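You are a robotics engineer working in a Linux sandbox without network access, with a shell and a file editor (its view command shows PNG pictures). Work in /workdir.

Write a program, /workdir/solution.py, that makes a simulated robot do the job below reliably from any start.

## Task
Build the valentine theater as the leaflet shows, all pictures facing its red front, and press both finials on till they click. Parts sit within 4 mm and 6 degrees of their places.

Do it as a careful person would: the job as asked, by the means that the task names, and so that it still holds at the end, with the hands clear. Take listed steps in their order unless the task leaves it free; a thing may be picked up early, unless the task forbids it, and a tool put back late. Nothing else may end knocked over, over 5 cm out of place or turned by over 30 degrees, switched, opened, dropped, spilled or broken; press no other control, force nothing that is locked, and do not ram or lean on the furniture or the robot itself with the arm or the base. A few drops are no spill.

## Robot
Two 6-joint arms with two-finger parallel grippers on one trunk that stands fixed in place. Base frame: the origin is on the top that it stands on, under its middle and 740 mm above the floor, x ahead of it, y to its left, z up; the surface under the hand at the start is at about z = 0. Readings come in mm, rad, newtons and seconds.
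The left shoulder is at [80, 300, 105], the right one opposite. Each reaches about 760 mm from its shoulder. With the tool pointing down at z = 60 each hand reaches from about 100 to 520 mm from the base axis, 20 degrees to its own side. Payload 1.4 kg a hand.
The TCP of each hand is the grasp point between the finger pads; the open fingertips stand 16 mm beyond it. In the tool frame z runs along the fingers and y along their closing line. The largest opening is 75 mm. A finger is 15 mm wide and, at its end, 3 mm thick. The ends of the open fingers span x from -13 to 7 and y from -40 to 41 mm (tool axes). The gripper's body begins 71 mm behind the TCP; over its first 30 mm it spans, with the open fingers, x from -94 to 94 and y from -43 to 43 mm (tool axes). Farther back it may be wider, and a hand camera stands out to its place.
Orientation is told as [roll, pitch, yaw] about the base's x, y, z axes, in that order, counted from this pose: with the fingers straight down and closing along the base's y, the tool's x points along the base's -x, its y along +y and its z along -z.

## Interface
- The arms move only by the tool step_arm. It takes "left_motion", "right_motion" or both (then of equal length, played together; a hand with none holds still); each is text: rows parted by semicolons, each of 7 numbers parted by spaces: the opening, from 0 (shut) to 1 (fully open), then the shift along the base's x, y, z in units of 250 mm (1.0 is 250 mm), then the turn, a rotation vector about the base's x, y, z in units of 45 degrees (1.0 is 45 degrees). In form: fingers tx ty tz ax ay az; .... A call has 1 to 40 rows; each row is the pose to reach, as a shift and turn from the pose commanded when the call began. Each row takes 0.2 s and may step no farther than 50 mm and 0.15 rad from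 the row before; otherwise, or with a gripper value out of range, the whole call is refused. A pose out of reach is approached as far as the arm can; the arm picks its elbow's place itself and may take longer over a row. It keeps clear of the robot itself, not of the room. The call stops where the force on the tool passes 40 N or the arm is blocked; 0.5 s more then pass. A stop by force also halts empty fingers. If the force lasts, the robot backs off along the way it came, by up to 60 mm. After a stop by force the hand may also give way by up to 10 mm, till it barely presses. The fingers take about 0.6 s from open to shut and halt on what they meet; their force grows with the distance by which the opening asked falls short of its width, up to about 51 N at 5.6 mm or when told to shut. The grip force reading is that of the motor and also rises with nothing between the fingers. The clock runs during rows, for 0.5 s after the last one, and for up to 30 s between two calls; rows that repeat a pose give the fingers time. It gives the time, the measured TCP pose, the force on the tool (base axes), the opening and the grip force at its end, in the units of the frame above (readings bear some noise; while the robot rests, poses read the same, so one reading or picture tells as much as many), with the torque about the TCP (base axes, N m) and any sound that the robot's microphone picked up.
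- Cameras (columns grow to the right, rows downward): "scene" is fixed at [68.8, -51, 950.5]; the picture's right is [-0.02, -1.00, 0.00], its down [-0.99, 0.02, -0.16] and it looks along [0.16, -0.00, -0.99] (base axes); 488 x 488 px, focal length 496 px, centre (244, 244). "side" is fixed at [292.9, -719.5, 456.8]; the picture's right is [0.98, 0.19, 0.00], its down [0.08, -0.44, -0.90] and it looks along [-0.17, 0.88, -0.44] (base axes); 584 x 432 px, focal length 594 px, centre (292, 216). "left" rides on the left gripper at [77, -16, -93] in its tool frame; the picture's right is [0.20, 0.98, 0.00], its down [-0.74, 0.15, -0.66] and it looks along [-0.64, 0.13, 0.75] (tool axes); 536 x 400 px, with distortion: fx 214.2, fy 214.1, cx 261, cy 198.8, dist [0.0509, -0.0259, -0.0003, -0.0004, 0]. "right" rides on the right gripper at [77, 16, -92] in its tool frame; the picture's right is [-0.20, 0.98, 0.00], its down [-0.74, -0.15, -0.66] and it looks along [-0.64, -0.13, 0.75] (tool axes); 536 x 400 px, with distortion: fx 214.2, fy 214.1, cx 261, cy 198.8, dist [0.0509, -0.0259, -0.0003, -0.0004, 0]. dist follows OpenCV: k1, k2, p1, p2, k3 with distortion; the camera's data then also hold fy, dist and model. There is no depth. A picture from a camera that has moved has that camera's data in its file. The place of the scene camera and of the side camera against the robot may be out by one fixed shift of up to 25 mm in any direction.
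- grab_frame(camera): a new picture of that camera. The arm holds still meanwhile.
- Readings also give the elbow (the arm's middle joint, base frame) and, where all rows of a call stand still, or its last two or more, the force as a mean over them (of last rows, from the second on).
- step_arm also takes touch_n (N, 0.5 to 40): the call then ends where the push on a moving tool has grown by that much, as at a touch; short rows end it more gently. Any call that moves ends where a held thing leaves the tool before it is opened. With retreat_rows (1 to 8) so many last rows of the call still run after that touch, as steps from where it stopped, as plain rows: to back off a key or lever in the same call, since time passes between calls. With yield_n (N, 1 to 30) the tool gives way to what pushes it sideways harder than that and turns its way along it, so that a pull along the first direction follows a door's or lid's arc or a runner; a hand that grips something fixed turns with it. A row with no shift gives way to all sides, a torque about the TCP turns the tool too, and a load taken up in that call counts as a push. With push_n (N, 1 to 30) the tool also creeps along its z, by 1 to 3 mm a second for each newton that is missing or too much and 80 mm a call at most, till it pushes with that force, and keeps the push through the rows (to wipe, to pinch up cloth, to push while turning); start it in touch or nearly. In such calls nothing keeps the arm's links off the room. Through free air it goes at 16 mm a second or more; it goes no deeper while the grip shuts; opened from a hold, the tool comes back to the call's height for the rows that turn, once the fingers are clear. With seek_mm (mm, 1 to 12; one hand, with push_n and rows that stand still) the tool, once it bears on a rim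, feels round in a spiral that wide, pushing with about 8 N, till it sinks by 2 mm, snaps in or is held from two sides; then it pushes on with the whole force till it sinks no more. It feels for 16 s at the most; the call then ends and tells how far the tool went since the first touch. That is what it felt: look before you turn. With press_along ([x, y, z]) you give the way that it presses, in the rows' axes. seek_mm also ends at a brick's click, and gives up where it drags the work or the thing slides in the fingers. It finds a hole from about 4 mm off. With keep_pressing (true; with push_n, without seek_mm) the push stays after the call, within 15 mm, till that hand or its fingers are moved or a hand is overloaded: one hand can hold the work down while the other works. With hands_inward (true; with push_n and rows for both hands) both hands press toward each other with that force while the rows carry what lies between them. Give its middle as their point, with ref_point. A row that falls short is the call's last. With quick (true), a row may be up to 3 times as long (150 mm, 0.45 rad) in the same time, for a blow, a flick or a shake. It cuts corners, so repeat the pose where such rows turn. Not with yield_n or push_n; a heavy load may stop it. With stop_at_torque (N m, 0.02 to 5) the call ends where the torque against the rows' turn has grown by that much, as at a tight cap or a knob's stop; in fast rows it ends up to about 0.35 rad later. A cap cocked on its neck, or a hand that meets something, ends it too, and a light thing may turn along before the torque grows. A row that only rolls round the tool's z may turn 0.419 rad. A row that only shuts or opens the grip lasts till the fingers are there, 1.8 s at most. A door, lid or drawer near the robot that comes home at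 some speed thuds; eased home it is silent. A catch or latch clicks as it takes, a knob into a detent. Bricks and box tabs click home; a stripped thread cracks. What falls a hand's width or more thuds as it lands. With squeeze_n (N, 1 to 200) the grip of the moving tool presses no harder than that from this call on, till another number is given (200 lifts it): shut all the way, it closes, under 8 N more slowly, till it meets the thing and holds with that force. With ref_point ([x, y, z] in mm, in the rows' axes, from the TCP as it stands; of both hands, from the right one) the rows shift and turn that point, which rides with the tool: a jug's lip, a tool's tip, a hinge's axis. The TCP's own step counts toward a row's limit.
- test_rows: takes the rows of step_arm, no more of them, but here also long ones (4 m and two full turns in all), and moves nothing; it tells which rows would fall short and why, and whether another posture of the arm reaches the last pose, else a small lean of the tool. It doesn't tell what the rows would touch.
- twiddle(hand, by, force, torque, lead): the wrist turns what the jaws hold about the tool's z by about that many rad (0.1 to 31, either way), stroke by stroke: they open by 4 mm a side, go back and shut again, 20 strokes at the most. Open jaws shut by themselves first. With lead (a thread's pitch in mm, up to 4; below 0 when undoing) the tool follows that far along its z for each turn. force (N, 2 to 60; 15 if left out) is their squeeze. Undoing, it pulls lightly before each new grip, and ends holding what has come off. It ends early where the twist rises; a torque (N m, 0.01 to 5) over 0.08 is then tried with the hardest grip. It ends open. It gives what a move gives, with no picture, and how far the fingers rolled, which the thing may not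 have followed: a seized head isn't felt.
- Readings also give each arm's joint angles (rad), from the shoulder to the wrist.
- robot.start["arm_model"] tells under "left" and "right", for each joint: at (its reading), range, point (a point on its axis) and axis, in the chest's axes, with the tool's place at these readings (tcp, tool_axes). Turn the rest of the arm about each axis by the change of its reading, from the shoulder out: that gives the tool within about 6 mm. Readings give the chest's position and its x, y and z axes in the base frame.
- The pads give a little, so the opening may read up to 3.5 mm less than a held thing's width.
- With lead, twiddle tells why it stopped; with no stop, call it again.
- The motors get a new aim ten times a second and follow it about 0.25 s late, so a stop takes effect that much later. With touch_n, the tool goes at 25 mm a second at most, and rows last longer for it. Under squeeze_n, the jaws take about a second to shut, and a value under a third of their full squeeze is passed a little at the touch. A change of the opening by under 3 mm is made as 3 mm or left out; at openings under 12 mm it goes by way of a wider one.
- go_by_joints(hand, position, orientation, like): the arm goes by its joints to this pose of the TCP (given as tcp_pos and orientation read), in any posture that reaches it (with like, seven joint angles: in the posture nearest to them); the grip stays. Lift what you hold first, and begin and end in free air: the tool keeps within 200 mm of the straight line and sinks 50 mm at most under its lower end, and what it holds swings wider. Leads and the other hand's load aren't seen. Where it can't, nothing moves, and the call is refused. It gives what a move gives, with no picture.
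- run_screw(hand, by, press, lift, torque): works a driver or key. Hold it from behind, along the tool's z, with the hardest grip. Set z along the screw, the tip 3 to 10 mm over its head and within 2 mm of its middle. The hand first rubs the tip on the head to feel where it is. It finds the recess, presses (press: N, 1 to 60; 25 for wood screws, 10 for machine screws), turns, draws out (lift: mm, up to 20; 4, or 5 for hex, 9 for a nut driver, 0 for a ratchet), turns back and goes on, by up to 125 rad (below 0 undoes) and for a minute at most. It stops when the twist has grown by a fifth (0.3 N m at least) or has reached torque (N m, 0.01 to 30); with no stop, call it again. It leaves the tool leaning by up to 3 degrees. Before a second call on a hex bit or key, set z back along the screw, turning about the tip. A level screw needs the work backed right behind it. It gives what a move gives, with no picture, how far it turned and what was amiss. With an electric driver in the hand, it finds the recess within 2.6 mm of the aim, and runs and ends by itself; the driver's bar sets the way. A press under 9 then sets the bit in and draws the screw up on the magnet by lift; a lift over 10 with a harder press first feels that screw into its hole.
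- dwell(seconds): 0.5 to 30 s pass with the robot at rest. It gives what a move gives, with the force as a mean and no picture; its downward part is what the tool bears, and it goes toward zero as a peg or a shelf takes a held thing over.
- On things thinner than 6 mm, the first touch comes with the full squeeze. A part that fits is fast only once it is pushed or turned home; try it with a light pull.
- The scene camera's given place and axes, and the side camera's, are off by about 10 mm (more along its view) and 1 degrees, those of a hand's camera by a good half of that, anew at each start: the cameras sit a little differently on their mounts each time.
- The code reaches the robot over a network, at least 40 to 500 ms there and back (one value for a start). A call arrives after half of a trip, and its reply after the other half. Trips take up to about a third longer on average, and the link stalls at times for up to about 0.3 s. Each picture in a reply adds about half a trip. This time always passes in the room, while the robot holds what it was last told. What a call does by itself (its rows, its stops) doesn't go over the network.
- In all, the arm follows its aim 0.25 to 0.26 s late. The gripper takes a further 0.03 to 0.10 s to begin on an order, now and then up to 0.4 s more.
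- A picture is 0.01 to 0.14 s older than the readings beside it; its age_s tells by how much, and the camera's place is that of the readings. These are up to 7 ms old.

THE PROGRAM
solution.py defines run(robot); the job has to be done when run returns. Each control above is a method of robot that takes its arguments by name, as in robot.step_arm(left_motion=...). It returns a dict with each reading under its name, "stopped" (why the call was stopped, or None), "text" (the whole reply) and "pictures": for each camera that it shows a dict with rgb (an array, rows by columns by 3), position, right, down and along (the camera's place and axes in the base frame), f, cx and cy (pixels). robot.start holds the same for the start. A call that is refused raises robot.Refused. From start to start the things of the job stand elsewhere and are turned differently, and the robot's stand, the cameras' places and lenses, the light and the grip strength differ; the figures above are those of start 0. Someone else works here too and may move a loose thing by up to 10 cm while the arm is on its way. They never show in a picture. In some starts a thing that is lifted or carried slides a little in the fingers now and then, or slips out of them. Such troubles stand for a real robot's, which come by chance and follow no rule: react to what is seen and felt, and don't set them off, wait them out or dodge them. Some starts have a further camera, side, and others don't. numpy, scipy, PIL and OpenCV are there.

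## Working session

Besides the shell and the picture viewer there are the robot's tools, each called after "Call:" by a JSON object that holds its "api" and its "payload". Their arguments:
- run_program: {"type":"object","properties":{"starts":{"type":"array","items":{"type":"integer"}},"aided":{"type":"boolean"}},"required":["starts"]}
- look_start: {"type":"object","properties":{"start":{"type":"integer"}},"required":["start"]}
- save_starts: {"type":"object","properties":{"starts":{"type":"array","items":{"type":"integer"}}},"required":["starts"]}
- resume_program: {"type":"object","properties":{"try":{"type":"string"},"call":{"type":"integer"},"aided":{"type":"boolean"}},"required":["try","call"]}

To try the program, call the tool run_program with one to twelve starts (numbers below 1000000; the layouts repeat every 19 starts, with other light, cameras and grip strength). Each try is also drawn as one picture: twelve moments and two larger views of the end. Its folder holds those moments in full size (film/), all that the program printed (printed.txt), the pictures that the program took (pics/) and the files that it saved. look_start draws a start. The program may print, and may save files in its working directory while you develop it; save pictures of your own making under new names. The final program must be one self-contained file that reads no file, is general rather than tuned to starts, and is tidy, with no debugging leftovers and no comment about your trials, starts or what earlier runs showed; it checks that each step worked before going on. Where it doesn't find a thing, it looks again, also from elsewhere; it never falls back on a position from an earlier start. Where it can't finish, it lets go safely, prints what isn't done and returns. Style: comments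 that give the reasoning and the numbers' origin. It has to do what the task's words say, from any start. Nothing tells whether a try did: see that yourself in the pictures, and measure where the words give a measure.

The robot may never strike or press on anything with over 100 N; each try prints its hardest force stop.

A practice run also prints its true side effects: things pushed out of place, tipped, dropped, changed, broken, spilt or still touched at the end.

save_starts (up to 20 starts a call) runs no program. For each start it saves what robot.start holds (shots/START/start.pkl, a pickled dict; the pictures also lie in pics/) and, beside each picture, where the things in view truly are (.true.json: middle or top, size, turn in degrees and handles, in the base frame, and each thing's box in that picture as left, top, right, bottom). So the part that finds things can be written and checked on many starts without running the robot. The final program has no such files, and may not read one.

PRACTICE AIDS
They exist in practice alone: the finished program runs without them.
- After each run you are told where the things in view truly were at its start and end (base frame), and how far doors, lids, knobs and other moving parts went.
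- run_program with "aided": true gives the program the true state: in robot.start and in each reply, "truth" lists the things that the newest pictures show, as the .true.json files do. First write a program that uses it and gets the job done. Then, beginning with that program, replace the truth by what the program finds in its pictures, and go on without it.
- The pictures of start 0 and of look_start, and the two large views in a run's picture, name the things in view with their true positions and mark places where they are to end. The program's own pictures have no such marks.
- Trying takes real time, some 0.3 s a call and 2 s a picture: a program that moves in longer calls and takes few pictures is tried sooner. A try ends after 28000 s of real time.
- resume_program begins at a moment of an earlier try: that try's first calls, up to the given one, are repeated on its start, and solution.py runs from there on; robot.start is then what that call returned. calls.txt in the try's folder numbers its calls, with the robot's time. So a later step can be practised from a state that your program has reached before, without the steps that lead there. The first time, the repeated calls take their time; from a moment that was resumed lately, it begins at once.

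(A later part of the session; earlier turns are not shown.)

```bash
cd /workdir; cat src/k_job.py
```

```text
# ---------------------------------------------------------------- the job

STEPS = ('wall_a', 'wall_b', *CARDS, 'roof', 'finial_a', 'finial_b', 'cat', 'heart')  # as in the leaflet
SHEETS = (*CARDS, 'cat', 'heart')
# The parts that have no holder: their colour, the poses that they can lie in, and two points of theirs by
# which poses are told apart.
FINIAL = ('gold', [shift(0, 0, BOARD_TOP)] + [lying(a) for a in range(0, 360, 15)], [(0, 0, 0), (0, 0, 34)])
LOOSE = dict(roof=('red', [pose(rz(a), (0, 0, BOARD_TOP)) for a in range(-90, 90, 3)], [(66, 80, 0), (-66, -80, 0)]),
             finial_a=FINIAL, finial_b=FINIAL)
# Offsets (x, y, turn in degrees) to try when a part stays on its slot's rim, which takes it from about 1 mm off.
PECKS = np.array([(0, 0, 0), (0, 0, 0), (0.8, 0.6, 0), (-0.8, -0.6, 0), (0.8, -0.6, 0.5), (-0.8, 0.6, -0.5),
                  (1.6, 1.3, 0), (-1.6, -1.3, 0), (1.6, -1.3, 0), (-1.6, 1.3, 0)])
# How a part may have moved since it was seen: in the fingers, on the board, as it was let go, and in a fall.
SLID, PUSHED = spread((3, 0.7, 3), (1.5, 4, 1.5)), spread((3, 3, 0), (0, 0, 3))
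RELEASED, FALLEN = spread((1, 1, 3), (2, 2, 1)), spread((6, 6, 3), (3, 3, 5))
SEATED = spread((0.35, 0.35, 0.15), (0.15, 0.15, 0.3))  # a part's play in its seat
# A sheet sways by up to LEAN degrees in its holder, whose slot is 12 mm deep and 1 mm wider than it.
LEAN, LEANT = 4.7, spread((0.3, 0.3, 0), (0, 2, 0.2))


class Place:
    """Where a part is to go: its possible poses as the belief has them now, the things that these depend on,
    and how far above them it first meets a rim."""

    def __init__(self, poses, anchors, depth):
        self.poses, self.anchors, self.depth = poses, anchors, depth
        self.rise, self.resting = depth + 13, anchors == ['board']

    def way_out(self, T):
        """The tool's poses on its way off a part that it has put here."""
        return from_above(T)[::-1] if self.resting else withdrawal(T)


def seat_of(belief, part):
    """The part's place in the theater.  The right wall is turned round, so that its grooves face inward."""
    at = belief.pose

    def across(x, y, z):
        """The frame midway between this point of the left wall and its mirror image on the right one."""
        left, right = apply(at('wall_b'), (x, y, z)), apply(at('wall_a'), (-x, y, z))
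        return pose(rz(math.atan2(right[0] - left[0], left[1] - right[1]) / DEG), (left + right) / 2)

    height, walls = WALL_TOP - SLOT_FLOOR, ['wall_a', 'wall_b']
    if part in walls:
        T = shift(MIDDLE, WALL_Y, SLOT_FLOOR) if part == 'wall_b' else pose(rz(180), (MIDDLE, -WALL_Y, SLOT_FLOOR))
        return Place(lambda: [at('stage') @ T], ['stage'], STAGE_TOP - SLOT_FLOOR)
    if part in CARDS:
        x, depth = GROOVE_STEP * (2 - CARDS.index(part)), WALL_TOP - STAGE_TOP
        return Place(lambda: [across(x, -0.8, height) @ shift(0, 0, -depth)], walls, depth)
    if part == 'roof':
        return Place(lambda: [across(0, PEG_Y - WALL_Y, height) @ pose(rz(a)) for a in (0, 180)], walls, 18)
    if part == 'cat':
        return Place(lambda: [at('stage') @ shift(-70.05, -30, SLOT_FLOOR)], ['stage'], STAGE_TOP - SLOT_FLOOR)
    if part == 'heart':  # the roof may lie either way round, but the heart is to face the front
        turn = 180 * (at('roof')[0, :3] @ at('stage')[0, :3] < 0)
        return Place(lambda: [at('roof') @ pose(rz(turn), (0, 0, 4.5))], ['roof'], 15.5)
    wall, peg = 'wall_b' if part == 'finial_a' else 'wall_a', (0, PEG_Y - WALL_Y, ROOF_TOP - SLOT_FLOOR)
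    return Place(lambda: [pose(rz(a), apply(at(wall), peg)) for a in range(0, 360, 15)], [wall], 13.5)


def grounded(part, T):
    """The pose T, raised or lowered onto the board or the table; over the board's edge, in between."""
    marks = apply(T, LOOSE[part][2])
    share = np.clip(off_board(marks.mean(0)) / (0.4 * norm(np.subtract(*marks))), 0, 1)
    foot = 0 if T[2, 2] > 0.5 else lying(0)[2, 3] - BOARD_TOP
    return pose(T[:3, :3], (*T[:2, 3], BOARD_TOP * (1 - share) + foot))


def landed(belief, part, T):
    """Where a part comes to rest that falls straight down from T.  The roof tips till its middle is lowest."""
    foot = 0.95 * SHAPES[part].cloud[SHAPES[part].cloud[:, 2] == 0]  # on its very rim it would not stay
    blocks = Blocks([(belief.pose(name), ranges) for name in belief.things() if name != part
                     for ranges in SHAPES[name].boxes[:1 if name == 'room' else None]])
    falls = (blocks.distance(apply(T, foot)[:, None] - np.outer(np.arange(600), (0, 0, 1))) < 0.5).argmax(1)
    if part != 'roof':
        return shift(0, 0, -falls.min()) @ T
    x, y, z = apply(T, foot).T
    plane = linprog((0, 0, 1), -np.c_[x - T[0, 3], y - T[1, 3], np.ones(len(x))], falls - z, bounds=(None, None)).x
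    return pose(rot(np.arctan((plane[1], -plane[0], 0))) @ rz(heading(T)), (*T[:2, 3], plane[2]))


def rest_at(belief, part, T, grasp):
    """A place on the board, in the open or in one of the holders there, which are 12 mm high.  With a finial
    it is the tool that goes as planned, however the finial has turned in the fingers."""
    holders = Blocks([(np.eye(4), ranges) for ranges in SHAPES['board'].boxes[1:]])
    by_tool = part.startswith('finial')
    return Place(lambda: [T @ grasp.T @ belief.value[part] if by_tool and part in belief.holder else T], ['board'],
                 12 * (part not in LOOSE and holders.distance(apply(T, SHAPES[part].cloud)).min() < 2))


def swung(belief, part):
    """A finial turns easily about its ball, on the board and in the fingers: that move, for finials only."""
    if not part.startswith('finial'):
        return []
    if part in belief.holder:
        return [([part], spread(0.5, 9))]
    lever = carry(-BALL_Z * belief.pose(part)[:3, 2])
    return [([part], lever @ spread((1.5, 1.5, 0), (0, 0, 12)) @ lever.T)]


def tipped(end, degrees, inset):
    """A wall, against its level pose: tipped about its foot's corner at this end (1 or -1), and set back from there."""
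    return shift(end * (62 - inset), 0, 0) @ pose(ry(end * degrees)) @ shift(-end * 62, 0, 0)


class Job:
    def __init__(self, robot):
        self.belief = Belief()
        self.hands = Hands(robot, self.belief)
        self.eyes = Eyes(self.hands)
        self.built = ['stage']
        # Where to begin looking for the loose parts: the free patches left and right of the stage's front.
        self.last_seen = {part: np.array([-90.0, 200 if part == 'roof' else -125]) for part in LOOSE}
        self.missed_at = np.full(2, np.inf)
        self.taken = None  # how the held part sat in the fingers at first

    def prepare(self):
        find_board(self.belief, self.hands.robot.start)
        for hand in SIDE:
            self.eyes.rise(hand)
        for hand in SIDE:
            self.eyes.calibrate(hand)
            self.clear_away(hand)

    def clear_away(self, *hands):
        """Parks these hands, or both: high up, and as far as there is room swung outward, off the other arm's way
        and the scene camera's view.  A hand that has no free way is tried again after the other."""
        belief = self.belief
        for hand in hands or (*SIDE, 'left'):
            stands = np.array([(SIDE[hand] * swing, -0.25, 1.5, 1.17, 0, 0) for swing in (0.65, 0.9, 0.4, 0.1, -0.2)])
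            room = np.minimum(self.hands.space(hand).clearance(stands), 40)
            T = Links(belief.value[hand + ' base'], stands[room.argmax()]).tool()
            if norm(gap(T, belief.tool(hand))[:3]) > 30:
                with contextlib.suppress(Trouble):
                    self.hands.travel(hand, T)

    def spot(self, part, view, radius):
        """Looks for a loose part by its colour, round where it was last seen.  Tells whether it is as believed,
        as far as this view shows; if not, it is moved in the belief, or forgotten."""
        belief, (colour, rests, marks) = self.belief, LOOSE[part]
        others = {name: body for name, body in belief.bodies(view.name).items() if name != part}
        was, size = belief.value.get(part), 2 if part == 'roof' else 1

        def scan(middle, reach, step, *more):
            """The scores of its poses round middle, and the best pose."""
            poses = [grounded(part, shift(*middle, 0) @ rest) for rest in rests] + list(more)
            poses = [shift(*-middle, 0) @ T for T in poses]
            scores = cover(view, others, SHAPES[part].solids, colour, poses, middle, reach, step * size)
            k, *cell = np.unravel_index(scores.argmax(), scores.shape)
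            x, y = middle + step * size * (np.array(cell) - len(scores[0]) // 2)
            return scores, grounded(part, shift(x, y, 0) @ poses[k])

        _, roughly = scan(self.last_seen[part], radius, np.clip(radius / 70, 1.5, 2.2))
        scores, T = scan(apply(roughly, marks).mean(0)[:2], 18, 0.8)
        if was is not None:
            stays = scan(apply(was, marks).mean(0)[:2], 18, 0.8, was)[0][-1]
            stays = stays[(slice(len(stays) // 2 - 3, len(stays) // 2 + 4),) * 2].max()
            shown = bare(view, apply(was, SHAPES[part].cloud), others)[0].mean()
            twins = [was, was @ pose(rz(180))]  # the roof looks the same either way round
            near = any(np.linalg.norm(apply(T, marks) - apply(twin, marks), axis=1).max() < 8 for twin in twins)
            if stays < 0.45 or not near: say('spot?', part, view.name, 'stays %.2f shown %.2f best %.2f' % (stays, shown, scores.max()), near)  #dev
            if (near or scores.max() < max(0.35, stays + 0.05)) and stays > 0.4 * shown - 0.1:
                return True
        belief.forget(part)
        say('spot', part, view.name, round(float(scores.max()), 2), T[:3, 3], round(heading(T)), 'lying' if T[2, 2] < 0.5 else '')
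        if scores.max() > 0.35:
            # It may lean on something: a finial on the board's edge, the roof on whatever is under it.
            leans = abs(off_board(apply(T, marks).mean(0))) < norm(np.subtract(*marks)) / 2
            if part == 'roof':
                T = landed(belief, part, shift(0, 0, 30) @ T)
                leans = leans or T[2, 2] < 0.9999
            belief.put(part, T, spread((2.5, 2.5, 0.1 + leans), (0.1 + 2 * leans, 0.1 + 2 * leans, 10 / size ** 2)))
            belief.see([view], [part])
            self.last_seen[part] = apply(belief.pose(part), marks).mean(0)[:2]
        return False

    def lies_loose(self, part):
        """Whether the part has no holder and isn't on top of the theater."""
        return part in LOOSE and (part not in self.belief.value or self.belief.pose(part)[2, 3] < WALL_TOP - 10)

    def survey(self):
        """With both arms out of the way, looks from above at what may have been moved."""
        self.clear_away()
        belief, views = self.belief, self.eyes.look('scene')
        for part in SHEETS:
            if part in belief.value and part not in self.built:
                belief.loosen([part], LEANT / 9)
        self.eyes.follow(views, (self.built, PUSHED), (self.built, 10 * PUSHED))
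        for part in filter(self.lies_loose, LOOSE):
            for radius in (150, 320):
                self.spot(part, views[0], radius)
                if part in belief.value:
                    break

    def search(self, part):
        """Looks with the hands' cameras for a part that the scene camera doesn't show."""
        for hand in (*SIDE, *SIDE):
            for T in self.eyes.vantages(hand, np.r_[self.last_seen[part], 20], (260, 320), 50, 2):
                with contextlib.suppress(Trouble):
                    self.hands.travel(hand, T, margin=40)
                    views = self.eyes.look(hand)
                    self.belief.see(views)
                    self.spot(part, views[0], 150)
                if part in self.belief.value:
                    return
            self.clear_away(hand)
        raise Trouble(f'the {part} is nowhere in sight')

    def sight(self, part, hand):
        """Makes sure, with the hand that is about to touch it, where the part is."""
        views, T = self.eyes.look(hand), self.belief.pose(part)
        moves = [([part], PUSHED)] + [([part], FALLEN)] * (part == 'roof') + swung(self.belief, part)
        if part in SHEETS:  # seen edge on, a sheet shows other edges if it leans the other way
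            poses = [pose(rz(heading(T)) @ ry(lean), T[:3, 3]) for lean in (-LEAN, 0, LEAN)]
            moves = [([part], LEANT)] + [([part], LEANT / 4, P) for P in poses]
        fits = self.eyes.follow(views, *moves)
        say('approach', part, np.round(fits[part], 2), tw(gap(self.belief.pose(part), T)))
        # The hand's shadow can hide the colour, so a part that was found again at the same place is trusted.
        where = self.last_seen.get(part)
        doubtful = self.lies_loose(part) and not (fits[part][0] > 0.5 and fits[part][1] > 20)
        if doubtful and norm(where - self.missed_at) > 5 and not self.spot(part, views[0], 25):
            self.missed_at = where
            raise Trouble(f'the {part} is not where it was seen')

    def sweep(self, part, hand, tools):
        self.hands.grip[hand] = Planner.FORK
        self.hands.travel(hand, tools[0])
        self.sight(part, hand)
        self.hands.settle(hand, tools[1], 1.0, 1.0)
        self.hands.slide(hand, *tools[2:], step=3)
        self.belief.forget(part)
        self.last_seen[part] = tools[-1][:2, 3]

    def take(self, part, hand, grasp):
        belief, hands = self.belief, self.hands
        hands.grip[hand] = grasp.opening
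        hands.travel(hand, from_above(belief.pose(part) @ grasp.T)[0])
        for k in (1, 2):
            self.sight(part, hand)
            way = from_above(belief.pose(part) @ grasp.T)
            hands.settle(hand, way[k - 1], 1.5, 1.0)
            hands.settle(hand, way[k], 1.0, 0.7)
        T = inv(belief.tool(hand)) @ belief.pose(part)
        width = hands.fingers(hand, 0, squeeze_n=grasp.squeeze)
        say('width', width, hands.reply[hand + '_grasp_force'], hands.reply[hand + '_ft_force'], tw(gap(T, inv(grasp.T))))
        if not max(1.0, grasp.width - 4 - 20 * grasp.rough) < width < grasp.width + 3 + 8 * grasp.rough:
            hands.fingers(hand, grasp.opening)
            if part in LOOSE:
                belief.forget(part)
            raise Trouble(f'the fingers closed to {width:.0f} mm on the {part}')
        # The pads center the part between them, and turn a plate flat against them.
        x, _, z = apply(T, grasp.spot)
        ball = part.startswith('finial')
        R = T[:3, :3] if ball else rot(np.cross(T[:3, :3] @ grasp.T[:3, 1], (0, 1, 0))) @ T[:3, :3]
        belief.holder[part] = hand
        belief.set(part, pose(R, (x, 0, z)) @ inv(shift(*grasp.spot)), spread(0, 0))
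        belief.loosen([part], spread((0.9, 0.3, 0.9), (0.6, 0.8, 0.6)) + ball * spread(0, 1)
                      + grasp.rough * spread((2, 0.5, 0.5), (2, 2, 12)))
        self.taken = belief.value[part]

    def slips(self, part):
        """The ways in which the held part may have moved: a little any way, or well down in the fingers."""
< truncated lines 265-319 >
...), round(hands.lift(hand), 1)))  #dev
            if met:
                break
        say('feel', met, log[-9:], 'max', max(f[2] for f in log), tw(gap(belief.pose(part), seat)))
        self.jolt()
        return height, met

    def jolt(self):
        """The stage stands loose, so a touch may have shifted all that is built, and each part within its play."""
        self.belief.loosen(self.built, spread((0.3, 0.3, 0), (0, 0, 0.15)))
        for part in self.built[1:]:
            self.belief.loosen([part], spread((0.1, 0.1, 0), (0.05, 0.03, 0.03)))

    def check(self, part, wide=False):
        """Looks with both hands how the held part and the theater stand to each other; if wide, from above too."""
        before = self.belief.value[part]  #dev
        views = self.eyes.look(*SIDE, *['scene'] * wide)
        self.eyes.follow(views, *self.slips(part), *[(self.built, size * PUSHED) for size in (1, 10)[:1 + wide]])
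        say('check', np.round(self.eyes.fits[part], 2), 'moved', tw(gap(self.belief.value[part], before)), 'since taken', gap(self.belief.value[part], self.taken)[:3])

    def hover(self, part, hand, goal, rim):
        """Brings the part down to goal.  It may have slid in the fingers, so it goes by steps that would press with
        7 N at the most.  If it meets the rim early, that tells how far it has slid, and it is lifted again."""
        belief, hands = self.belief, self.hands
        if belief.pose(part)[2, 3] < goal[2, 3] - 3:
            hands.slide(hand, shift(0, 0, goal[2, 3] - belief.pose(part)[2, 3]) @ belief.tool(hand))
        start = belief.pose(part)
        twist = gap(goal, start)
        count = max(1, math.ceil(-twist[2] / 3.5))
        for k in range(1, count + 1):
            shares = np.minimum(1, np.array((3, 3, 1, 3, 3, 3)) * k / count)  # lined up after a third of the way
            hands.slide(hand, nudge(start, twist * shares) @ inv(belief.value[part]))
            if hands.lift(hand) > 4:
                over = apply(belief.pose(part), SHAPES[part].cloud)[:, 2].min() - rim
                say('EARLY', round(over, 1), hands.reply[hand + '_ft_force'])
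                belief.value[part] = belief.sunk(part, belief.value[part], np.clip(over, 0, 25))
                belief.loosen([part], SLID)
                self.jolt()
                hands.slide(hand, shift(0, 0, 10) @ belief.tool(hand))
                return False
        return True

    def enter(self, part, hand, place, k):
        """Gets the part's foot past the rim, by light touches: from some 6 N on it would turn in the fingers.
        The cat, which is held by its edges, turns at any touch.  A wall is as long as its slot, so it goes in
        by the corner nearer the hand, is drawn to the slot's end, and is set level there.
        At a touch the wrist gives away from the arm: a card then slides off the near wall's rim, but drags the
        far wall along, with hardly any force.  So it keeps to the near side of its 0.7 mm of play."""
        belief, hands, depth = self.belief, self.hands, place.depth
        near = -np.sign(inv(belief.value[part])[:2, 2])  # the part's ends toward the hand
        grooved = part in CARDS and not place.resting
        lean = shift(0, 0.35 * near[1] * grooved, 0)
        moves = [(z, lean) for z in np.arange(0, -6.1, -1.2)]
        if part.startswith('wall') and not place.resting:
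            lean = tipped(near[0], 4, 3)
            moves = ([(z, lean) for z, _ in moves[:5]]
                     + [(-4.8, tipped(near[0], a, -2.5)) for a in (4, 2.4, 1.6, 0.8, 0)] + moves[5:])

        def over(height, offset=np.eye(4), turn=0):
            return offset @ shift(0, 0, depth + height) @ place.poses()[k] @ pose(rz(turn))

        for number, (x, y, turn) in enumerate(PECKS * belief.rng.choice((-1, 1), 3)):
            for _ in range(4):
                arrived = self.hover(part, hand, over(8) @ lean, over(0)[2, 3])
                self.check(part, wide=number % 4 == 2)
                if arrived and np.abs(gap(belief.pose(part), over(8) @ lean) * (1, 1, 1, 60, 60, 60)).max() < 3:
                    break
            else:
                raise Trouble(f"the {part} doesn't come to rest over its place")
            say('hover', np.array((x, y, turn)), 'off', tw(gap(belief.pose(part), over(8) @ lean)))
            if depth == 0:
                return
            seat = over(-depth, shift(x, y, 0), turn)
            for height in (5, 3.2, 1.8):
                hands.slide(hand, shift(0, 0, depth + height) @ seat @ lean @ inv(belief.value[part]))
            height, met = self.feel(part, hand, seat, [shift(0, 0, depth + z) @ seat @ T for z, T in moves], 4.5)
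            dragged = grooved and norm(gap(belief.pose(part), seat)[:2]) > 2.2
            if not dragged and (not met or height < depth - 3.8):
                return
            hands.play(hand, hands.line(hand, [shift(0, 0, depth + 7 - height) @ belief.tool(hand)], 4))
        raise Trouble(f"the {part} doesn't go into its place")

    def lower(self, part, hand, place, k, short):
        """Slides the part home, or to short of there.  A part that stops a little higher is askew, and drops home
        once let go.  A card that stops much higher runs beside a groove, and more force would spread the walls."""
        belief, hands = self.belief, self.hands
        for allowed in (2.2, 2.2, 5):
            seat = shift(0, 0, short) @ place.poses()[k]
            now = belief.pose(part)[2, 3] - seat[2, 3]
            heights = [*np.arange(now - 4, 25, -9), *np.arange(min(now - 2, 22), 4.5, -3),
                       *np.arange(min(now - 1, 4), -1.5 if short else -7, -1.5)]
            goals = [shift(0, 0, z) @ seat for z in heights or [0]]
            height, _ = self.feel(part, hand, seat, goals, 4.5 + allowed / 1.5, 0.4)
            eased = shift(0, 0, height) @ seat @ inv(belief.value[part])  # takes the push off
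            hands.play(hand, hands.line(hand, [eased]))
            if -4.5 < height < allowed or place.depth == 0:
                return
            belief.strain(hand)
            if height > 15:
                break
            self.check(part)
            say('lowered', tw(gap(belief.pose(part), place.poses()[k])))
        raise Trouble(f'the {part} stops {height:.0f} mm above its place')

    def press(self, part, hand, place, k):
        """Presses a finial down its peg till it clicks.  The wrist is so soft that an aim straight down would
        drag the theater sideways, so the aim is set off by what each joint gives."""
        belief, hands = self.belief, self.hands
        seat = place.poses()[k]
        self.feel(part, hand, seat, [shift(0, 0, z) @ seat for z in np.arange(5.5, 0, -1.2)], 3)
        tool, drift, clicked = belief.tool(hand), np.zeros(6), False
        for newtons in np.arange(3, 34, 1.5):
            sunk = shift(0, 0, min(0, belief.tool(hand)[2, 3] - tool[2, 3])) @ tool
            hands.play(hand, [nudge(hands.as_read(hand, sunk, newtons * (SERVO + FLEX)), drift)] * 2)
            drift += 0.4 * gap(hands.as_read(hand, sunk, newtons * FLEX), hands.reading[hand]) * (1, 1, 0, 1, 1, 1)
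            say('press', newtons, tw(gap(belief.pose(part), seat)), np.array(hands.reply[hand + '_ft_force']), tw(drift))
            if 'snap' in hands.reply.get('heard', '') or 'click' in hands.reply.get('heard', ''):
                clicked = True
                break
        gone = clicked * (tool[2, 3] - (seat @ inv(belief.value[part]))[2, 3])
        hands.play(hand, hands.line(hand, [shift(0, 0, 0.5 - gone) @ tool], 4))  # takes the push off
        say('eased', tw(gap(belief.pose(part), seat)), np.array(hands.reply[hand + '_ft_force']))
        for _ in range(4):
            self.jolt()
        if not clicked:
            raise Trouble(f"the {part} doesn't click")

    def set_down(self, part, hand, grasp, place):
        belief, hands = self.belief, self.hands
        self.draw_out(part, hand)
        k = self.bring(part, hand, grasp, place)
        mark(self, part + ' over')
        self.enter(part, hand, place, k)
        if part.startswith('finial') and not place.resting:
            self.press(part, hand, place, k)
        else:
            self.lower(part, hand, place, k, grasp.short * (not place.resting))
        belief.put(part, place.poses()[k], SEATED)
        hands.fingers(hand, grasp.opening)
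        with contextlib.suppress(Trouble):  # the end of the way out may lie just beyond the arm's reach
            hands.slide(hand, *place.way_out(belief.tool(hand))[1:])
        mark(self, 'left')
        self.confirm(part, OTHER[hand], place, k)

    def confirm(self, part, watcher, place, k):
        """Looks whether a part that was let go has stayed down in its place.  From low down, the edges behind a
        card can pass for its own, so a doubt is settled from higher up."""
        belief, resting = self.belief, place.resting
        for sure in (False, True):
            belief.put(part, place.poses()[k], SEATED + resting * PUSHED / 9)
            cloud = apply(belief.pose(part), SHAPES[part].cloud)
            if sure:
                top = np.r_[cloud.mean(0)[:2], cloud[:, 2].max()]
                with contextlib.suppress(Trouble):
                    self.eyes.watch(watcher, top, [([part], RELEASED)], lambda trial: trial.rows(part)[:3],
                                    lowest=top[2] + 100)
            theater = self.built + [part] * (not resting)
            moves = [([part], RELEASED), (theater, PUSHED)] + swung(belief, part) * resting
            fit = self.eyes.follow(self.eyes.look(*SIDE), *moves)[part]
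            height = belief.pose(part)[2, 3] - place.poses()[k][2, 3]
            say('left', part, np.round(fit, 2), tw(gap(belief.pose(part), place.poses()[k])))
            if resting:
                self.last_seen[part] = cloud.mean(0)[:2]
                return
            if height < 3 or fit[0] < 0.4 or part.startswith('finial'):  # a finial has clicked
                self.built.append(part)
                return
        raise Trouble(f'the {part} stands {height:.0f} mm too high')

    def advance(self, part):
        """Brings the part to its seat, or to where it can be taken in a better way."""
        belief = self.belief
        self.survey()
        mark(self, part)
        if part not in belief.value:
            self.search(part)
        seat = seat_of(belief, part)
        planner = Planner(belief, part, seat)
        plan = planner.plan()
        if plan is None and part.startswith('finial'):
            say('PLAN sweep')
            return self.sweep(part, *planner.sweep())
        if plan is None:
            raise Trouble(f'no hand can bring the {part} to its place')
        hand, grasp, rest = plan
        say('PLAN', part, hand, desc(grasp), grasp.short, grasp.rough, None if rest is None else (rest[:2, 3], round(heading(rest))), planner.note)
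        self.take(part, hand, grasp)
        source = rest_at(belief, part, belief.pose(part), grasp)
        # If it won't go to its place as it is held, it is put back, to be taken anew.
        for place in [seat if rest is None else rest_at(belief, part, rest, grasp)] * 3 + [source] * 2:
            try:
                return self.set_down(part, hand, grasp, place)
            except Dropped as trouble:
                self.report(trouble)
                return self.recover(part, hand, grasp, seat, source)
            except Trouble as trouble:
                if part not in belief.holder:
                    raise
                self.report(trouble)
        self.let_go(part, hand, grasp.opening)
        raise Trouble(f'the {part} could not be put back')

    def recover(self, part, hand, grasp, seat, source):
        """Looks for a part that has slipped out: right under the hand, in its seat, and where it came from."""
        belief, hands = self.belief, self.hands
        mark(self, 'dropped')
        T = landed(belief, part, belief.pose(part))
        places = [P for P in (*seat.poses()[:2], *source.poses())
                  if norm(gap(P, T)[:2]) < 10 and abs(gap(P, T)[5]) < 0.2]
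        belief.put(part, T, RELEASED)
        hands.fingers(hand, grasp.opening)
        self.back_off()
        views = self.eyes.look(*SIDE, 'scene')
        moves = ([part], FALLEN), *[([part], RELEASED, P) for P in places], (self.built, PUSHED)
        fit = self.eyes.follow(views, *moves)[part]
        say('recover', np.round(fit, 2), T[:3, 3], tw(gap(belief.pose(part), T)))
        self.last_seen[part] = apply(belief.pose(part), SHAPES[part].cloud).mean(0)[:2]
        off = min(norm(gap(belief.pose(part), P) * (1, 1, 1, 40, 40, 40)) for P in seat.poses())
        if fit[0] < 0.35:
            belief.forget(part)
        elif off < 2.5 and not part.startswith('finial'):
            self.built.append(part)

    def let_go(self, part, hand, opening):
        """Lowers the held part till it touches something, and leaves it there."""
        belief, hands = self.belief, self.hands
        height = apply(belief.pose(part), SHAPES[part].cloud)[:, 2].min()
        with contextlib.suppress(Trouble):
            hands.play(hand, hands.line(hand, [shift(0, 0, -height) @ belief.tool(hand)]), touch_n=8)
        belief.put(part, belief.pose(part), PUSHED + RELEASED)
        hands.fingers(hand, opening)

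    def back_off(self):
        """Takes a hand that is close to things up from them."""
        for hand in SIDE:
            if self.hands.space(hand).clearance(self.belief.angles_for(hand, self.belief.tool(hand)))[0] < 8:
                with contextlib.suppress(Trouble):
                    self.hands.slide(hand, shift(0, 0, 22) @ self.belief.tool(hand))

    def build(self, part):
        """Tells whether the part got to its seat."""
        for _ in range(12):
            if part in self.built or part not in (*LOOSE, *self.belief.value):
                break
            try:
                self.advance(part)
            except Trouble as trouble:
                self.report(trouble)
                self.back_off()
        return part in self.built

    @staticmethod
    def report(trouble):
        say('trouble', trouble)
        print(f'Setback: {trouble}.')


def run(robot):
    job = Job(robot)
    try:
        job.prepare()
        # Up to the roof, each part would shut out the one before it.  The last four stand by themselves, so one
        # that can't be got at is tried again when the others are out of its way.
        for part in STEPS + STEPS[-4:]:
            if not job.build(part) and 'roof' not in job.built:
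                break
            say('cpu', round(time.process_time()))
        job.clear_away()
    except Trouble as trouble:
        job.report(trouble)
    missing = [part for part in STEPS if part not in job.built]
    print('Not in place: ' + ', '.join(missing) if missing else 'The theater is built.')
```

```bash
cd /workdir; sed -n 224,284p runs/023_start114/said.txt | cut -c1-260; sed -n 262,322p src/k_job.py
```

```text
[637] mark cat
[637] PLAN cat right hd90 t20 at(0, 0, 64) 0 False (array([ -25., -150.]), 0) (2.62, 9)
[639] approach cat [ 0.42 64.  ] [-0.01 -0.04  0.   -0.    0.34 -0.01]
[642] approach cat [ 0.45 70.  ] [ 0.04 -0.05 -0.   -0.   -0.04 -0.06]
[645] width 2.8 51.0 [-0.9, 0.1, 0.7] [-0.15 -0.23 -0.02 -0.06  0.08 -0.05]
[647] lifted 22 [ 0.55 63.  ] [-0.49 -0.28  0.04  0.29 -0.3   0.07] 2.8
[647] bring 2 0
[648] watch 27 (np.float64(0.46), array([-167.84,   -2.47,  234.8 ]))
[651] check [  0.41 119.  ] moved [ 0.39 -0.18 -0.33  0.18  0.18  0.11] since taken [-0.1  -0.46 -0.28]
[651] mark cat over
[659] check [  0.42 110.  ] moved [ 0.01 -0.23  0.04  0.16  0.06 -0.03] since taken [-0.09 -0.69 -0.25]
[659] hover [-0.  0.  0.] off [ 0.26 -0.11 -0.07  0.09 -0.16 -0.18]
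[664] feel True [(12.5, 0.5, 4.0), (12.3, 1.5, 7.4)] max 7.4 [-0.71 -0.01 12.28  0.09  0.15  0.2 ]
[668] check [  0.42 111.  ] moved [-0.02 -0.09  0.07  0.05  0.03 -0.05] since taken [-0.11 -0.77 -0.18]
[668] hover [-0.  0.  0.] off [ 0.12  0.88 -0.89  0.08  0.04  0.3 ]
[677] feel False [(12.3, 0.3, 1.6), (11.3, 0.5, 0.5), (10.3, 0.7, 1.1), (9.5, 1.1, 1.4), (8.2, 1.0, 0.6), (6.9, 0.9, 0.1)] max 1.6 [ 0.56  0.35  6.86  0.17 -0.12 -0.15]
[683] feel True [(5.6, 0.7, 0.4), (4.8, 0.8, 0.1), (3.1, 0.6, 1.1), (1.8, 0.8, -0.2), (0.6, 1.1, -0.6), (-0.5, 1.5, 4.0)] max 4.0 [ 0.53 -0.11 -0.52  0.12 -0.12 -0.25]
[686] mark left
[688] left cat [  0.29 144.  ] [-0.09  0.39 -0.2   0.05 -0.13  0.3 ]
[691] mark cat
[691] PLAN cat right hd0 t40 at(0, 0, 68) 0 False None 2.62
[693] approach cat [  0.56 117.  ] [ 0.   -0.13  0.12 -0.15  0.29 -0.03]
[696] approach cat [  0.57 119.  ] [-0.02 -0.05  0.08 -0.07  0.04 -0.06]
[698] width 19.9 25.8 [0.0, -0.9, 0.8] [-0.59  0.08  0.52 -0.15 -0.03 -0.02]
[700] lifted 26 [  0.47 121.  ] [ 0.18 -0.02 -1.03  0.03  0.55 -0.1 ] 19.9
[700] bring 0.0 0
[700] trouble as the cat is held, its place is out of reach
[702] lifted 2 [  0.46 124.  ] [-0.12 -0.1   0.03  0.06 -0.12 -0.06] 19.9
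[702] bring 0.0 0
[702] trouble as the cat is held, its place is out of reach
[704] lifted 2 [  0.45 128.  ] [ 0.09 -0.04 -0.03  0.01  0.08 -0.05] 19.9
[704] bring 0.0 0
[704] trouble as the cat is held, its place is out of reach
[706] lifted 2 [  0.45 128.  ] [-0.04 -0.07 -0.04  0.03 -0.03 -0.08] 19.9
[706] bring 2 0
[707] watch 24 (np.float64(0.79), array([-119.9 ,   72.63,  143.85]))
[710] check [  0.52 172.  ] moved [-0.01 -0.01  0.03  0.05  0.11  0.05] since taken [ 0.1  -0.22 -1.02]
[710] mark cat over
[718] check [  0.5 171. ] moved [-0.09 -0.02  0.23  0.03 -0.06 -0.02] since taken [ 0.01 -0.24 -0.79]
[718] hover [ 0. -0. -0.] off [ 0.52 -0.01 -0.45  0.15 -0.24 -0.26]
[727] feel False [(11.4, -0.6, 1.2), (10.6, -0.2, 0.7), (9.4, -0.2, -0.7), (8.7, 0.3, 0.0), (6.8, -0.4, 0.6), (6.0, -0.0, 0.4)] max 1.2 [ 0.23  0.22  6.    0.02  0.04 -0.34]
[731] feel True [(4.0, 0.0, 0.3), (2.1, -0.4, 1.0), (1.0, 0.0, 0.6), (0.3, 0.8, 5.5)] max 5.5 [ 0.57 -0.09  0.34 -0.06 -0.14 -0.31]
[734] mark left
[736] left cat [  0.57 171.  ] [ 0.32 -0.88  0.27 -0.08  0.04 -0.09]
[739] mark cat
[739] PLAN cat right hd0 t40 at(0, 0, 68) 0 False None 2.62
[741] approach cat [  0.57 120.  ] [-0.03 -0.02  0.06 -0.07  0.26 -0.02]
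[744] approach cat [  0.58 120.  ] [-0.04 -0.    0.07 -0.    0.03 -0.06]
[747] width 19.9 25.1 [-0.7, -0.4, 0.9] [-0.99 -0.39  0.03  0.3  -0.3  -0.01]
[749] lifted 22 [  0.51 127.  ] [ 0.88  1.   -1.42 -0.55  0.55  0.41] 19.9
[749] bring 1.24 0
[751] watch 40 (np.float64(0.42), array([-139.08,  186.45,  177.14]))
[754] check [  0.6 189. ] moved [-0.03 -0.06  0.21  0.02 -0.15 -0.09] since taken [ 0.85  0.93 -1.21]
[754] mark cat over
[762] check [  0.6 178. ] moved [ 0.04 -0.06 -0.02  0.06  0.04 -0.02] since taken [ 0.89  0.88 -1.23]
[762] hover [ 0. -0. -0.] off [-0.58 -0.49  0.44 -0.2   0.09 -0.14]
[771] feel False [(13.3, -0.7, -0.2), (12.9, 0.1, -0.6), (11.8, 0.2, -0.3), (10.4, -0.0, 0.6), (9.7, 0.5, 0.1), (8.0, 0.0, 0.4)] max 0.6 [-0.07  0.17  8.01  0.22 -0.06  0.23]
[777] feel True [(5.9, -0.1, 0.6), (4.1, 0.1, 0.6), (3.3, 0.8, 0.1), (1.3, 0.3, 0.5), (-0.2, 0.3, 0.2), (-0.4, 1.6, 5.9)] max 5.9 [-0.03 -0.31 -0.44  0.19 -0.17  0.1 ]
[780] mark left
[782] left cat [  0.59 179.  ] [ 0.29 -0.17  0.14  0.    0.03  0.07]
[782] cpu 225

    def slips(self, part):
        """The ways in which the held part may have moved: a little any way, or well down in the fingers."""
        down, doubt = self.belief.tool(self.belief.holder[part])[2, :3], SLID / 4
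        doubt[:3, :3] += 4 ** 2 * np.outer(down, down)
        depths = range(0, 40 if part.startswith('wall') else 16, 8)
        sunk = [([part], doubt, self.belief.sunk(part, self.taken, mm)) for mm in depths]
        return [([part], SLID)] + (swung(self.belief, part) or sunk)

    def draw_out(self, part, hand):
        """Lifts the held part straight up till it is clear of all, and looks how it sits in the fingers."""
        belief, space = self.belief, self.hands.space(hand)
        cloud = apply(belief.pose(part), SHAPES[part].cloud)
        up = next((up for up in range(2, 150, 4) if space.blocks.distance(cloud + (0, 0, up)).min() > 10), 26)
        self.hands.slide(hand, self.hands.raised(hand, shift(0, 0, min(up, 26)) @ belief.tool(hand), max(up - 14, 12)))
        before = belief.value[part]  #dev
        self.eyes.follow(self.eyes.look(hand), *self.slips(part))
        say('lifted', up, np.round(self.eyes.fits[part], 2), tw(gap(belief.value[part], before)), belief.opening[hand])

    def bring(self, part, hand, grasp, place):
        """Carries the part over its place and has the other hand look on.  Gives the number of the pose taken."""
        belief, hands = self.belief, self.hands
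        held = copy.copy(grasp)
        held.T = inv(belief.value[part])
        grade, k = Planner(belief, part, place).best_seat(hand, held)
        say('bring', round(grade, 2), k)
        if grade == 0:
            raise Trouble(f'as the {part} is held, its place is out of reach')
        hands.travel(hand, hands.raised(hand, shift(0, 0, place.rise) @ place.poses()[k] @ held.T, 14), margin=26)

        def rows(trial):
            """How the state shifts the part's corners against what it is to meet."""
            own, foot = trial.rows(part), trial.pose(part)[:3, 3]
            levers = np.c_[[1, 1, 0.5, 25, 25, 50 * (not part.startswith('finial'))]]
            return np.concatenate([(own - carry(foot - trial.pose(anchor)[:3, 3]) @ trial.rows(anchor)) * levers
                                   for anchor in place.anchors])

        tool = shift(0, 0, grasp.short) @ place.poses()[k] @ held.T
        stations = tool, place.way_out(tool)[-1], shift(0, 0, place.rise / 2 - grasp.short) @ tool
        below = [(T, ranges) for T in stations for ranges in hand_boxes(hand, grasp.opening)]
        mouth = place.poses()[k][:3, 3] + (0, 0, place.depth + 5)
        self.eyes.watch(OTHER[hand], mouth, [([part], SLID), (place.anchors, PUSHED)], rows, below)
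        self.check(part)  # while it is still above the pegs, which the middle card clears by only 0.5 mm
        return k

    def feel(self, part, hand, seat, goals, limit, give=0.0):
        """Takes the part through these poses, told against its seat, till it pushes with limit newtons (3, once
        it is down) or stays behind by as much, at 2 N a millimetre.  It gives way sideways by a share of what
        it is pushed aside.  Tells how high it then is, and whether it met anything."""
        belief, hands = self.belief, self.hands
        log = []  #dev
        for goal in goals:
            aside = gap(belief.pose(part), goal) * (1, 1, 0, 1, 1, 1)
            hands.play(hand, hands.line(hand, [nudge(goal, give * aside) @ inv(belief.value[part])], 4))
            height = belief.pose(part)[2, 3] - seat[2, 3]
            behind = belief.pose(part)[2, 3] - goal[2, 3]
            met = hands.lift(hand) > (limit if height > 2.2 else 3) or behind > 0.8 * limit
            log.append((round(float(height), 1), round(float(belief.pose(part)[2, 3] - goal[2, 3]), 1), round(hands.lift(hand), 1)))  #dev
            if met:
                break
        say('feel', met, log[-9:], 'max', max(f[2] for f in log), tw(gap(belief.pose(part), seat)))
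```

```bash
cd /workdir; cat src/j_grasps.py
```

```text
# ---------------------------------------------------------------- how to hold each part

LYING = 84.4  # a finial's tilt on its side, from its ball's and its foot's radius


def slant(closing, tilt, roll=0):
    """The tool's axes.  At closing 0 the fingers shut along y; tilt leans them toward +x, roll toward +y."""
    return rz(closing) @ ry(-tilt) @ rx(roll) @ DOWN


class Grasp:
    """A way to hold a part: the tool's pose in the part's frame, what lies between the pads, and how wide the
    fingers go on and off it.  The spot comes to lie past the TCP by deep; the pads' middle is at 5 mm.
    With short, the part is let go that far above its seat.  A rough grasp only serves to move it elsewhere."""

    def __init__(self, R, spot, width, opening, cost=0.0, squeeze=200, deep=5, short=0, rough=False):
        self.T = pose(R, np.array(spot) - deep * R[:, 2])
        self.spot, self.width, self.opening, self.cost = spot, width, opening, cost
        self.squeeze, self.short, self.rough = squeeze, short, rough


def grasps(part):
    """The arms get a tool no higher than 170 mm unless it is tilted, so most grasps are.  Plates are held by
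    their faces, near the top, the tool tilted in their plane."""
    along_x, along_y = (90, -90), (0, 180)
    # The farther down a plate is held, the more it can slide before it is lost; the palm must stay off its top.
    if part.startswith('wall'):
        return [Grasp(slant(c, tilt), (x, 0, z), 13, 34, abs(x) / 100 + abs(tilt - 35) / 200 + cost)
                for z, steepest, cost in ((84, 40, 0), (98, 70, 0.2), (106, 70, 0.45))
                for c in along_y for tilt in range(10, steepest + 1, 10) for x in (-20, 0, 20)]
    if part in CARDS:
        # Where the hand would meet a wall, the grooves guide the card down the last bit by themselves.
        return [Grasp(slant(c, tilt), (0, y, z), 3, 15, abs(y) / 100 + cost, short=short)
                for c in along_x for tilt in range(25, 70, 3) for y in range(-39, 40, 13)
                for z, short, cost in ((92, 0, 0), (98, 0, 0.2), (92, 14, 0.8), (98, 14, 0.9), (86, 28, 1.0))]
    if part == 'roof':
        return ([Grasp(slant(c, tilt), (0, y, 20), 18, 42, abs(y) / 100)
                 for c in along_x for tilt in range(10, 60, 6) for y in (-18, 0, 18)]
                + [Grasp(slant(c, tilt), (0, 0, 20), 60, OPEN, 0.4) for c in along_y for tilt in range(10, 60, 6)])
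    if part == 'heart':
        return [Grasp(slant(c, tilt), (0, y, z), 3, 20, 0.1 * (y != 0) + abs(tilt - 40) / 300) for c in along_x
                for tilt in range(15, 95, 10) for y, z in ((0, 43), (-15, 46), (15, 46))]
    if part == 'cat':
        # In its slot it stands too near the roof for a finger behind it, so it has to be held by its edges there.
        return ([Grasp(slant(c, tilt), (0, 0, z), 22, 42, squeeze=25)
                 for c in along_y for tilt in range(35, 80, 5) for z in (49.5, 68)]
                + [Grasp(slant(c, tilt), (0, 0, 64), 3, 18) for c in along_x for tilt in range(-10, 70, 10)])
    # A finial is held at the fingers' ends, or these would meet the board beside one that lies.  Where there is
    # little room, a lying one is taken askew, which turns it a bit, or from end to end.
    ball, tilts = (0, 0, BALL_Z), (-15, 0, 12, 24, 36)
    square = [Grasp(slant(c, tilt), ball, 20, 36, abs(abs(tilt) - 35) / 200, deep=9)
              for c in range(0, 360, 15) for tilt in range(25, 130, 10)]
    oblique = [Grasp(ry(-LYING) @ slant(c + askew, tilt, roll), ball, 20, 29 + abs(askew) / 5,
                     (abs(askew) + abs(roll)) / 100, deep=9 + abs(tilt) / 15 + abs(roll) / 5, rough=True)
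               for c in along_y for askew in range(-45, 46, 15) for tilt in tilts
               for roll in ((-12, 0, 12) if abs(tilt) < 13 else (0,))]
    endwise = [Grasp(ry(-LYING) @ slant(c + askew, tilt), (0, 0, 17), 34, 45,
                     0.4 + abs(askew) / 50, deep=9 + abs(tilt) / 15, rough=True)
               for c in along_x for askew in (-12, 0, 12) for tilt in tilts]
    return square + oblique + endwise


def from_above(T):
    """The tool's poses on its way down to T, and up from it."""
    return [shift(0, 0, z) @ T for z in (26, 13, 0)]


def withdrawal(T):
    """The tool's poses on its way off a seated part."""
    return [shift(0, 0, 24 * share) @ T @ shift(0, 0, -20 * share) for share in (0, 0.3, 0.6, 1)]


def lying(degrees):
    """A finial on its side, its ball toward this heading and its middle over the origin."""
    return pose(rz(degrees) @ ry(LYING), (0, 0, BOARD_TOP + 9.6)) @ shift(0, 0, -17)


def off_board(point):
    """How far a point lies beyond the board's edge; below 0 on the board."""
    return float((np.abs(point[:2]) - (160, 300)).max())


class Planner:
    """Chooses hands and grasps so that a part gets to its place, which it enters from above."""
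    FORK = 10  # the opening for pushing: two points of touch steer better than one

    def __init__(self, belief, part, place):
        self.belief, self.part, self.grasps = belief, part, grasps(part)
        self.spaces, self.known = {}, {}
        self.seats, self.place = place.poses(), place
        self.others = Blocks([(belief.pose(name), ranges) for name in belief.things() if name != part
                              for ranges in SHAPES[name].boxes[name in ('room', 'board'):]])  # all but the ground

    def grade(self, hand, opening, tools, top):
        """From 0 (won't do) to 2 (joints and fingers have all the room that they need); top need only be reached."""
        key = (hand, opening, len(tools), *np.round(np.ravel([top, tools[0]]), 1))  # poses repeat on a round part
            if key[:2] not in self.spaces:
                self.spaces[key[:2]] = Space(self.belief, hand, opening, without=(self.part, OTHER[hand]))
            space = self.spaces[key[:2]]
            high = leeway(solve(space.base, top) - self.belief.value[hand + ' joints'])
            free, clear = space.rating(tools) if high > 0 else (0, 0)
            self.known[key] = (min(free / 0.3, high / 0.3, 1) + min(clear / 8, 1)) * (free > 0 and clear > 1.5)

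    def best_seat(self, hand, grasp):
        """The grade of the seat that this hand reaches best with this grasp, and its number."""
        grades = [self.grade(hand, grasp.opening, self.place.way_out(shift(0, 0, grasp.short) @ T),
                             shift(0, 0, self.place.rise) @ T)
                  for T in (seat @ grasp.T for seat in self.seats)]
        return max(grades), int(np.argmax(grades))

    def reach(self, hand, grasp, P):
        """The grade for taking the part at P, or for putting it down there; lower if the hand's camera can't see it."""
        tools = from_above(P @ grasp.T)
        grade = self.grade(hand, grasp.opening, tools, tools[0])
        if grade > 0:
            eye = apply(tools[1], self.belief.value[hand + ' camera'][:3, 3])
            grade *= 0.7 if self.others.distance(np.linspace(eye, apply(P, grasp.spot), 16)[:-2]).min() < 4 else 1
        return grade

    def best(self, P, grades):
        """The best (worth, hand, grasp) for reaching the part at P, among grasps that have these other grades."""
        plans = [(0, None, None)]
        for hand in SIDE:
            for k in np.flatnonzero(grades[hand]):
                pair = self.reach(hand, self.grasps[k], P), grades[hand][k]
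                if pair[0] > 0:
                    plans.append((1 + min(pair) + 0.2 * max(pair) - self.grasps[k].cost, hand, self.grasps[k]))
        return max(plans, key=lambda plan: plan[0])

    def rests(self):
        """Other places where the part could be put down for a while.  A finial gets room to roll a little."""
        rng, now, rolls = self.belief.rng, self.belief.pose(self.part), self.part.startswith('finial')
        if self.part in ('cat', 'heart'):
            yield from (shift(x, y, BOARD_TOP) for x in RACK.values() for y in (-150, -240))
        for _ in range(100000 * self.part.startswith(('wall', 'finial', 'roof'))):
            turn = rng.uniform(0, 360)
            P = lying(turn) if rolls else pose(rz(turn), (0, 0, BOARD_TOP))
            P = shift(*rng.uniform((-150, -290), (150, 290)), 0) @ P
            cloud = apply(P, SHAPES[self.part].cloud)
            if ((np.abs(cloud[:, :2]) < np.subtract((152, 292), 10 * rolls)).all() and norm(P[:2, 3] - now[:2, 3]) < 400
                    and self.others.distance(cloud).min() > 14 + 10 * rolls):
                yield P

    def plan(self):
        """The hand and grasp to pick the part up with, and where to put it down and take it anew if no grasp
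        serves both where it is and at its seat.  None if that can't be done either."""
        now = self.belief.pose(self.part)
        seating = {hand: [0 if grasp.rough else self.best_seat(hand, grasp)[0] for grasp in self.grasps]
                   for hand in SIDE}
        worth, hand, grasp = self.best(now, seating)
        if worth > 0:
            self.note = round(worth, 2)  #dev
            return hand, grasp, None
        picking = {hand: np.array([self.reach(hand, grasp, now) for grasp in self.grasps]) for hand in SIDE}
        best = (0,)
        for number, rest in enumerate(self.rests() if np.any(list(picking.values())) else ()):
            if best[0] > max(0, 3.1 - number / 1000) or number > 3000:
                break
            first = self.best(rest, picking)
            if first[0] > best[0]:
                worth = min(first[0], self.best(rest, seating)[0])
                best = (worth, *first[1:], rest) if worth > best[0] else best
        self.note = round(best[0], 2), number if len(best) > 1 else 0  #dev
        return best[1:] or None

    def sweep(self):
        """For a finial that can't be taken where it is: a hand, and the tool's poses that push it to more room.
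        In a tight spot few pushes will do, so the best of many random ones are varied further, ever less."""
        rng, P = self.belief.rng, self.belief.pose(self.part)
        cloud, middle = apply(P, SHAPES[self.part].cloud), apply(P, (0, 0, 17))
        middle[2] = 9.6 + BOARD_TOP * (off_board(middle) < 0)
        tips = hand_balls('left', self.FORK)[:2 * len(FINGER_CLOUD), :3]
        least = min(9, self.others.distance(middle[None])[0] - 1)
        spaces = {hand: Space(self.belief, hand, self.FORK, without=(self.part, OTHER[hand])) for hand in SIDE}

        def push(hand, figures):
            """A push's worth, what it lacks in room (about in mm), and the tool's poses."""
            toward, length, aside, *turns = figures
            way, side, _ = rz(toward).T
            track = middle + np.outer(np.linspace(0, length, 9), way)
            R = slant(*turns)
            T = pose(R, middle + aside * side - R @ (0, 0, 10))
            ends = apply(T, tips)
            T = shift(0, 0, middle[2] - 6.6 - ends[:, 2].min()) @ T  # the fingertips 3 mm over the ground
            behind = (cloud @ way).min() - (ends[ends[:, 2] < ends[:, 2].min() + 18] @ way).max()
            tools = from_above(shift(*(behind - 5) * way) @ T)
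            tools += [shift(*(behind * way + point - middle)) @ T for point in track[1:]]
            tools.append(shift(0, 0, 26) @ shift(*-3 * way) @ tools[-1])
            free, clear = spaces[hand].rating(tools)
            lack = np.maximum(0, (least - self.others.distance(track).min(), 300 * (0.1 - free), 2 - clear,
                                  15 - off_board(track[-1]) * np.sign(off_board(middle)))).sum()
            low, high = self.others.distance(track[-1] + np.array([(0, 0, 0), (0, 0, 70)]))
            worth = min(low, 35) + min(high, 100) / 2 + 2 * min(clear, 6) - length / 20 - abs(aside)
            return worth - 30 * lack - 100 * (lack > 0), lack, hand, figures, tools

        low, high = np.array([(-360, 25, -4, -360, -15, -40), (360, 120, 4, 360, 35, 40)])
        pushes = [push(hand, rng.uniform(low, high)) for hand in SIDE for _ in range(1000)]
        for size in np.geomspace(0.8, 0.1, 10):
            pushes = sorted(pushes, key=lambda entry: -entry[0])[:int(60 * size)]
            pushes += [push(hand, np.clip(rng.normal(figures, size * np.array((25, 25, 3, 25, 15, 15))), low, high))
                       for _, _, hand, figures, _ in pushes for _ in range(int(10 / size))]
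        _, lack, hand, _, tools = max(pushes, key=lambda entry: entry[0])
        if lack > 0:
            raise Trouble(f'no hand can get at the {self.part}')
        return hand, tools
```

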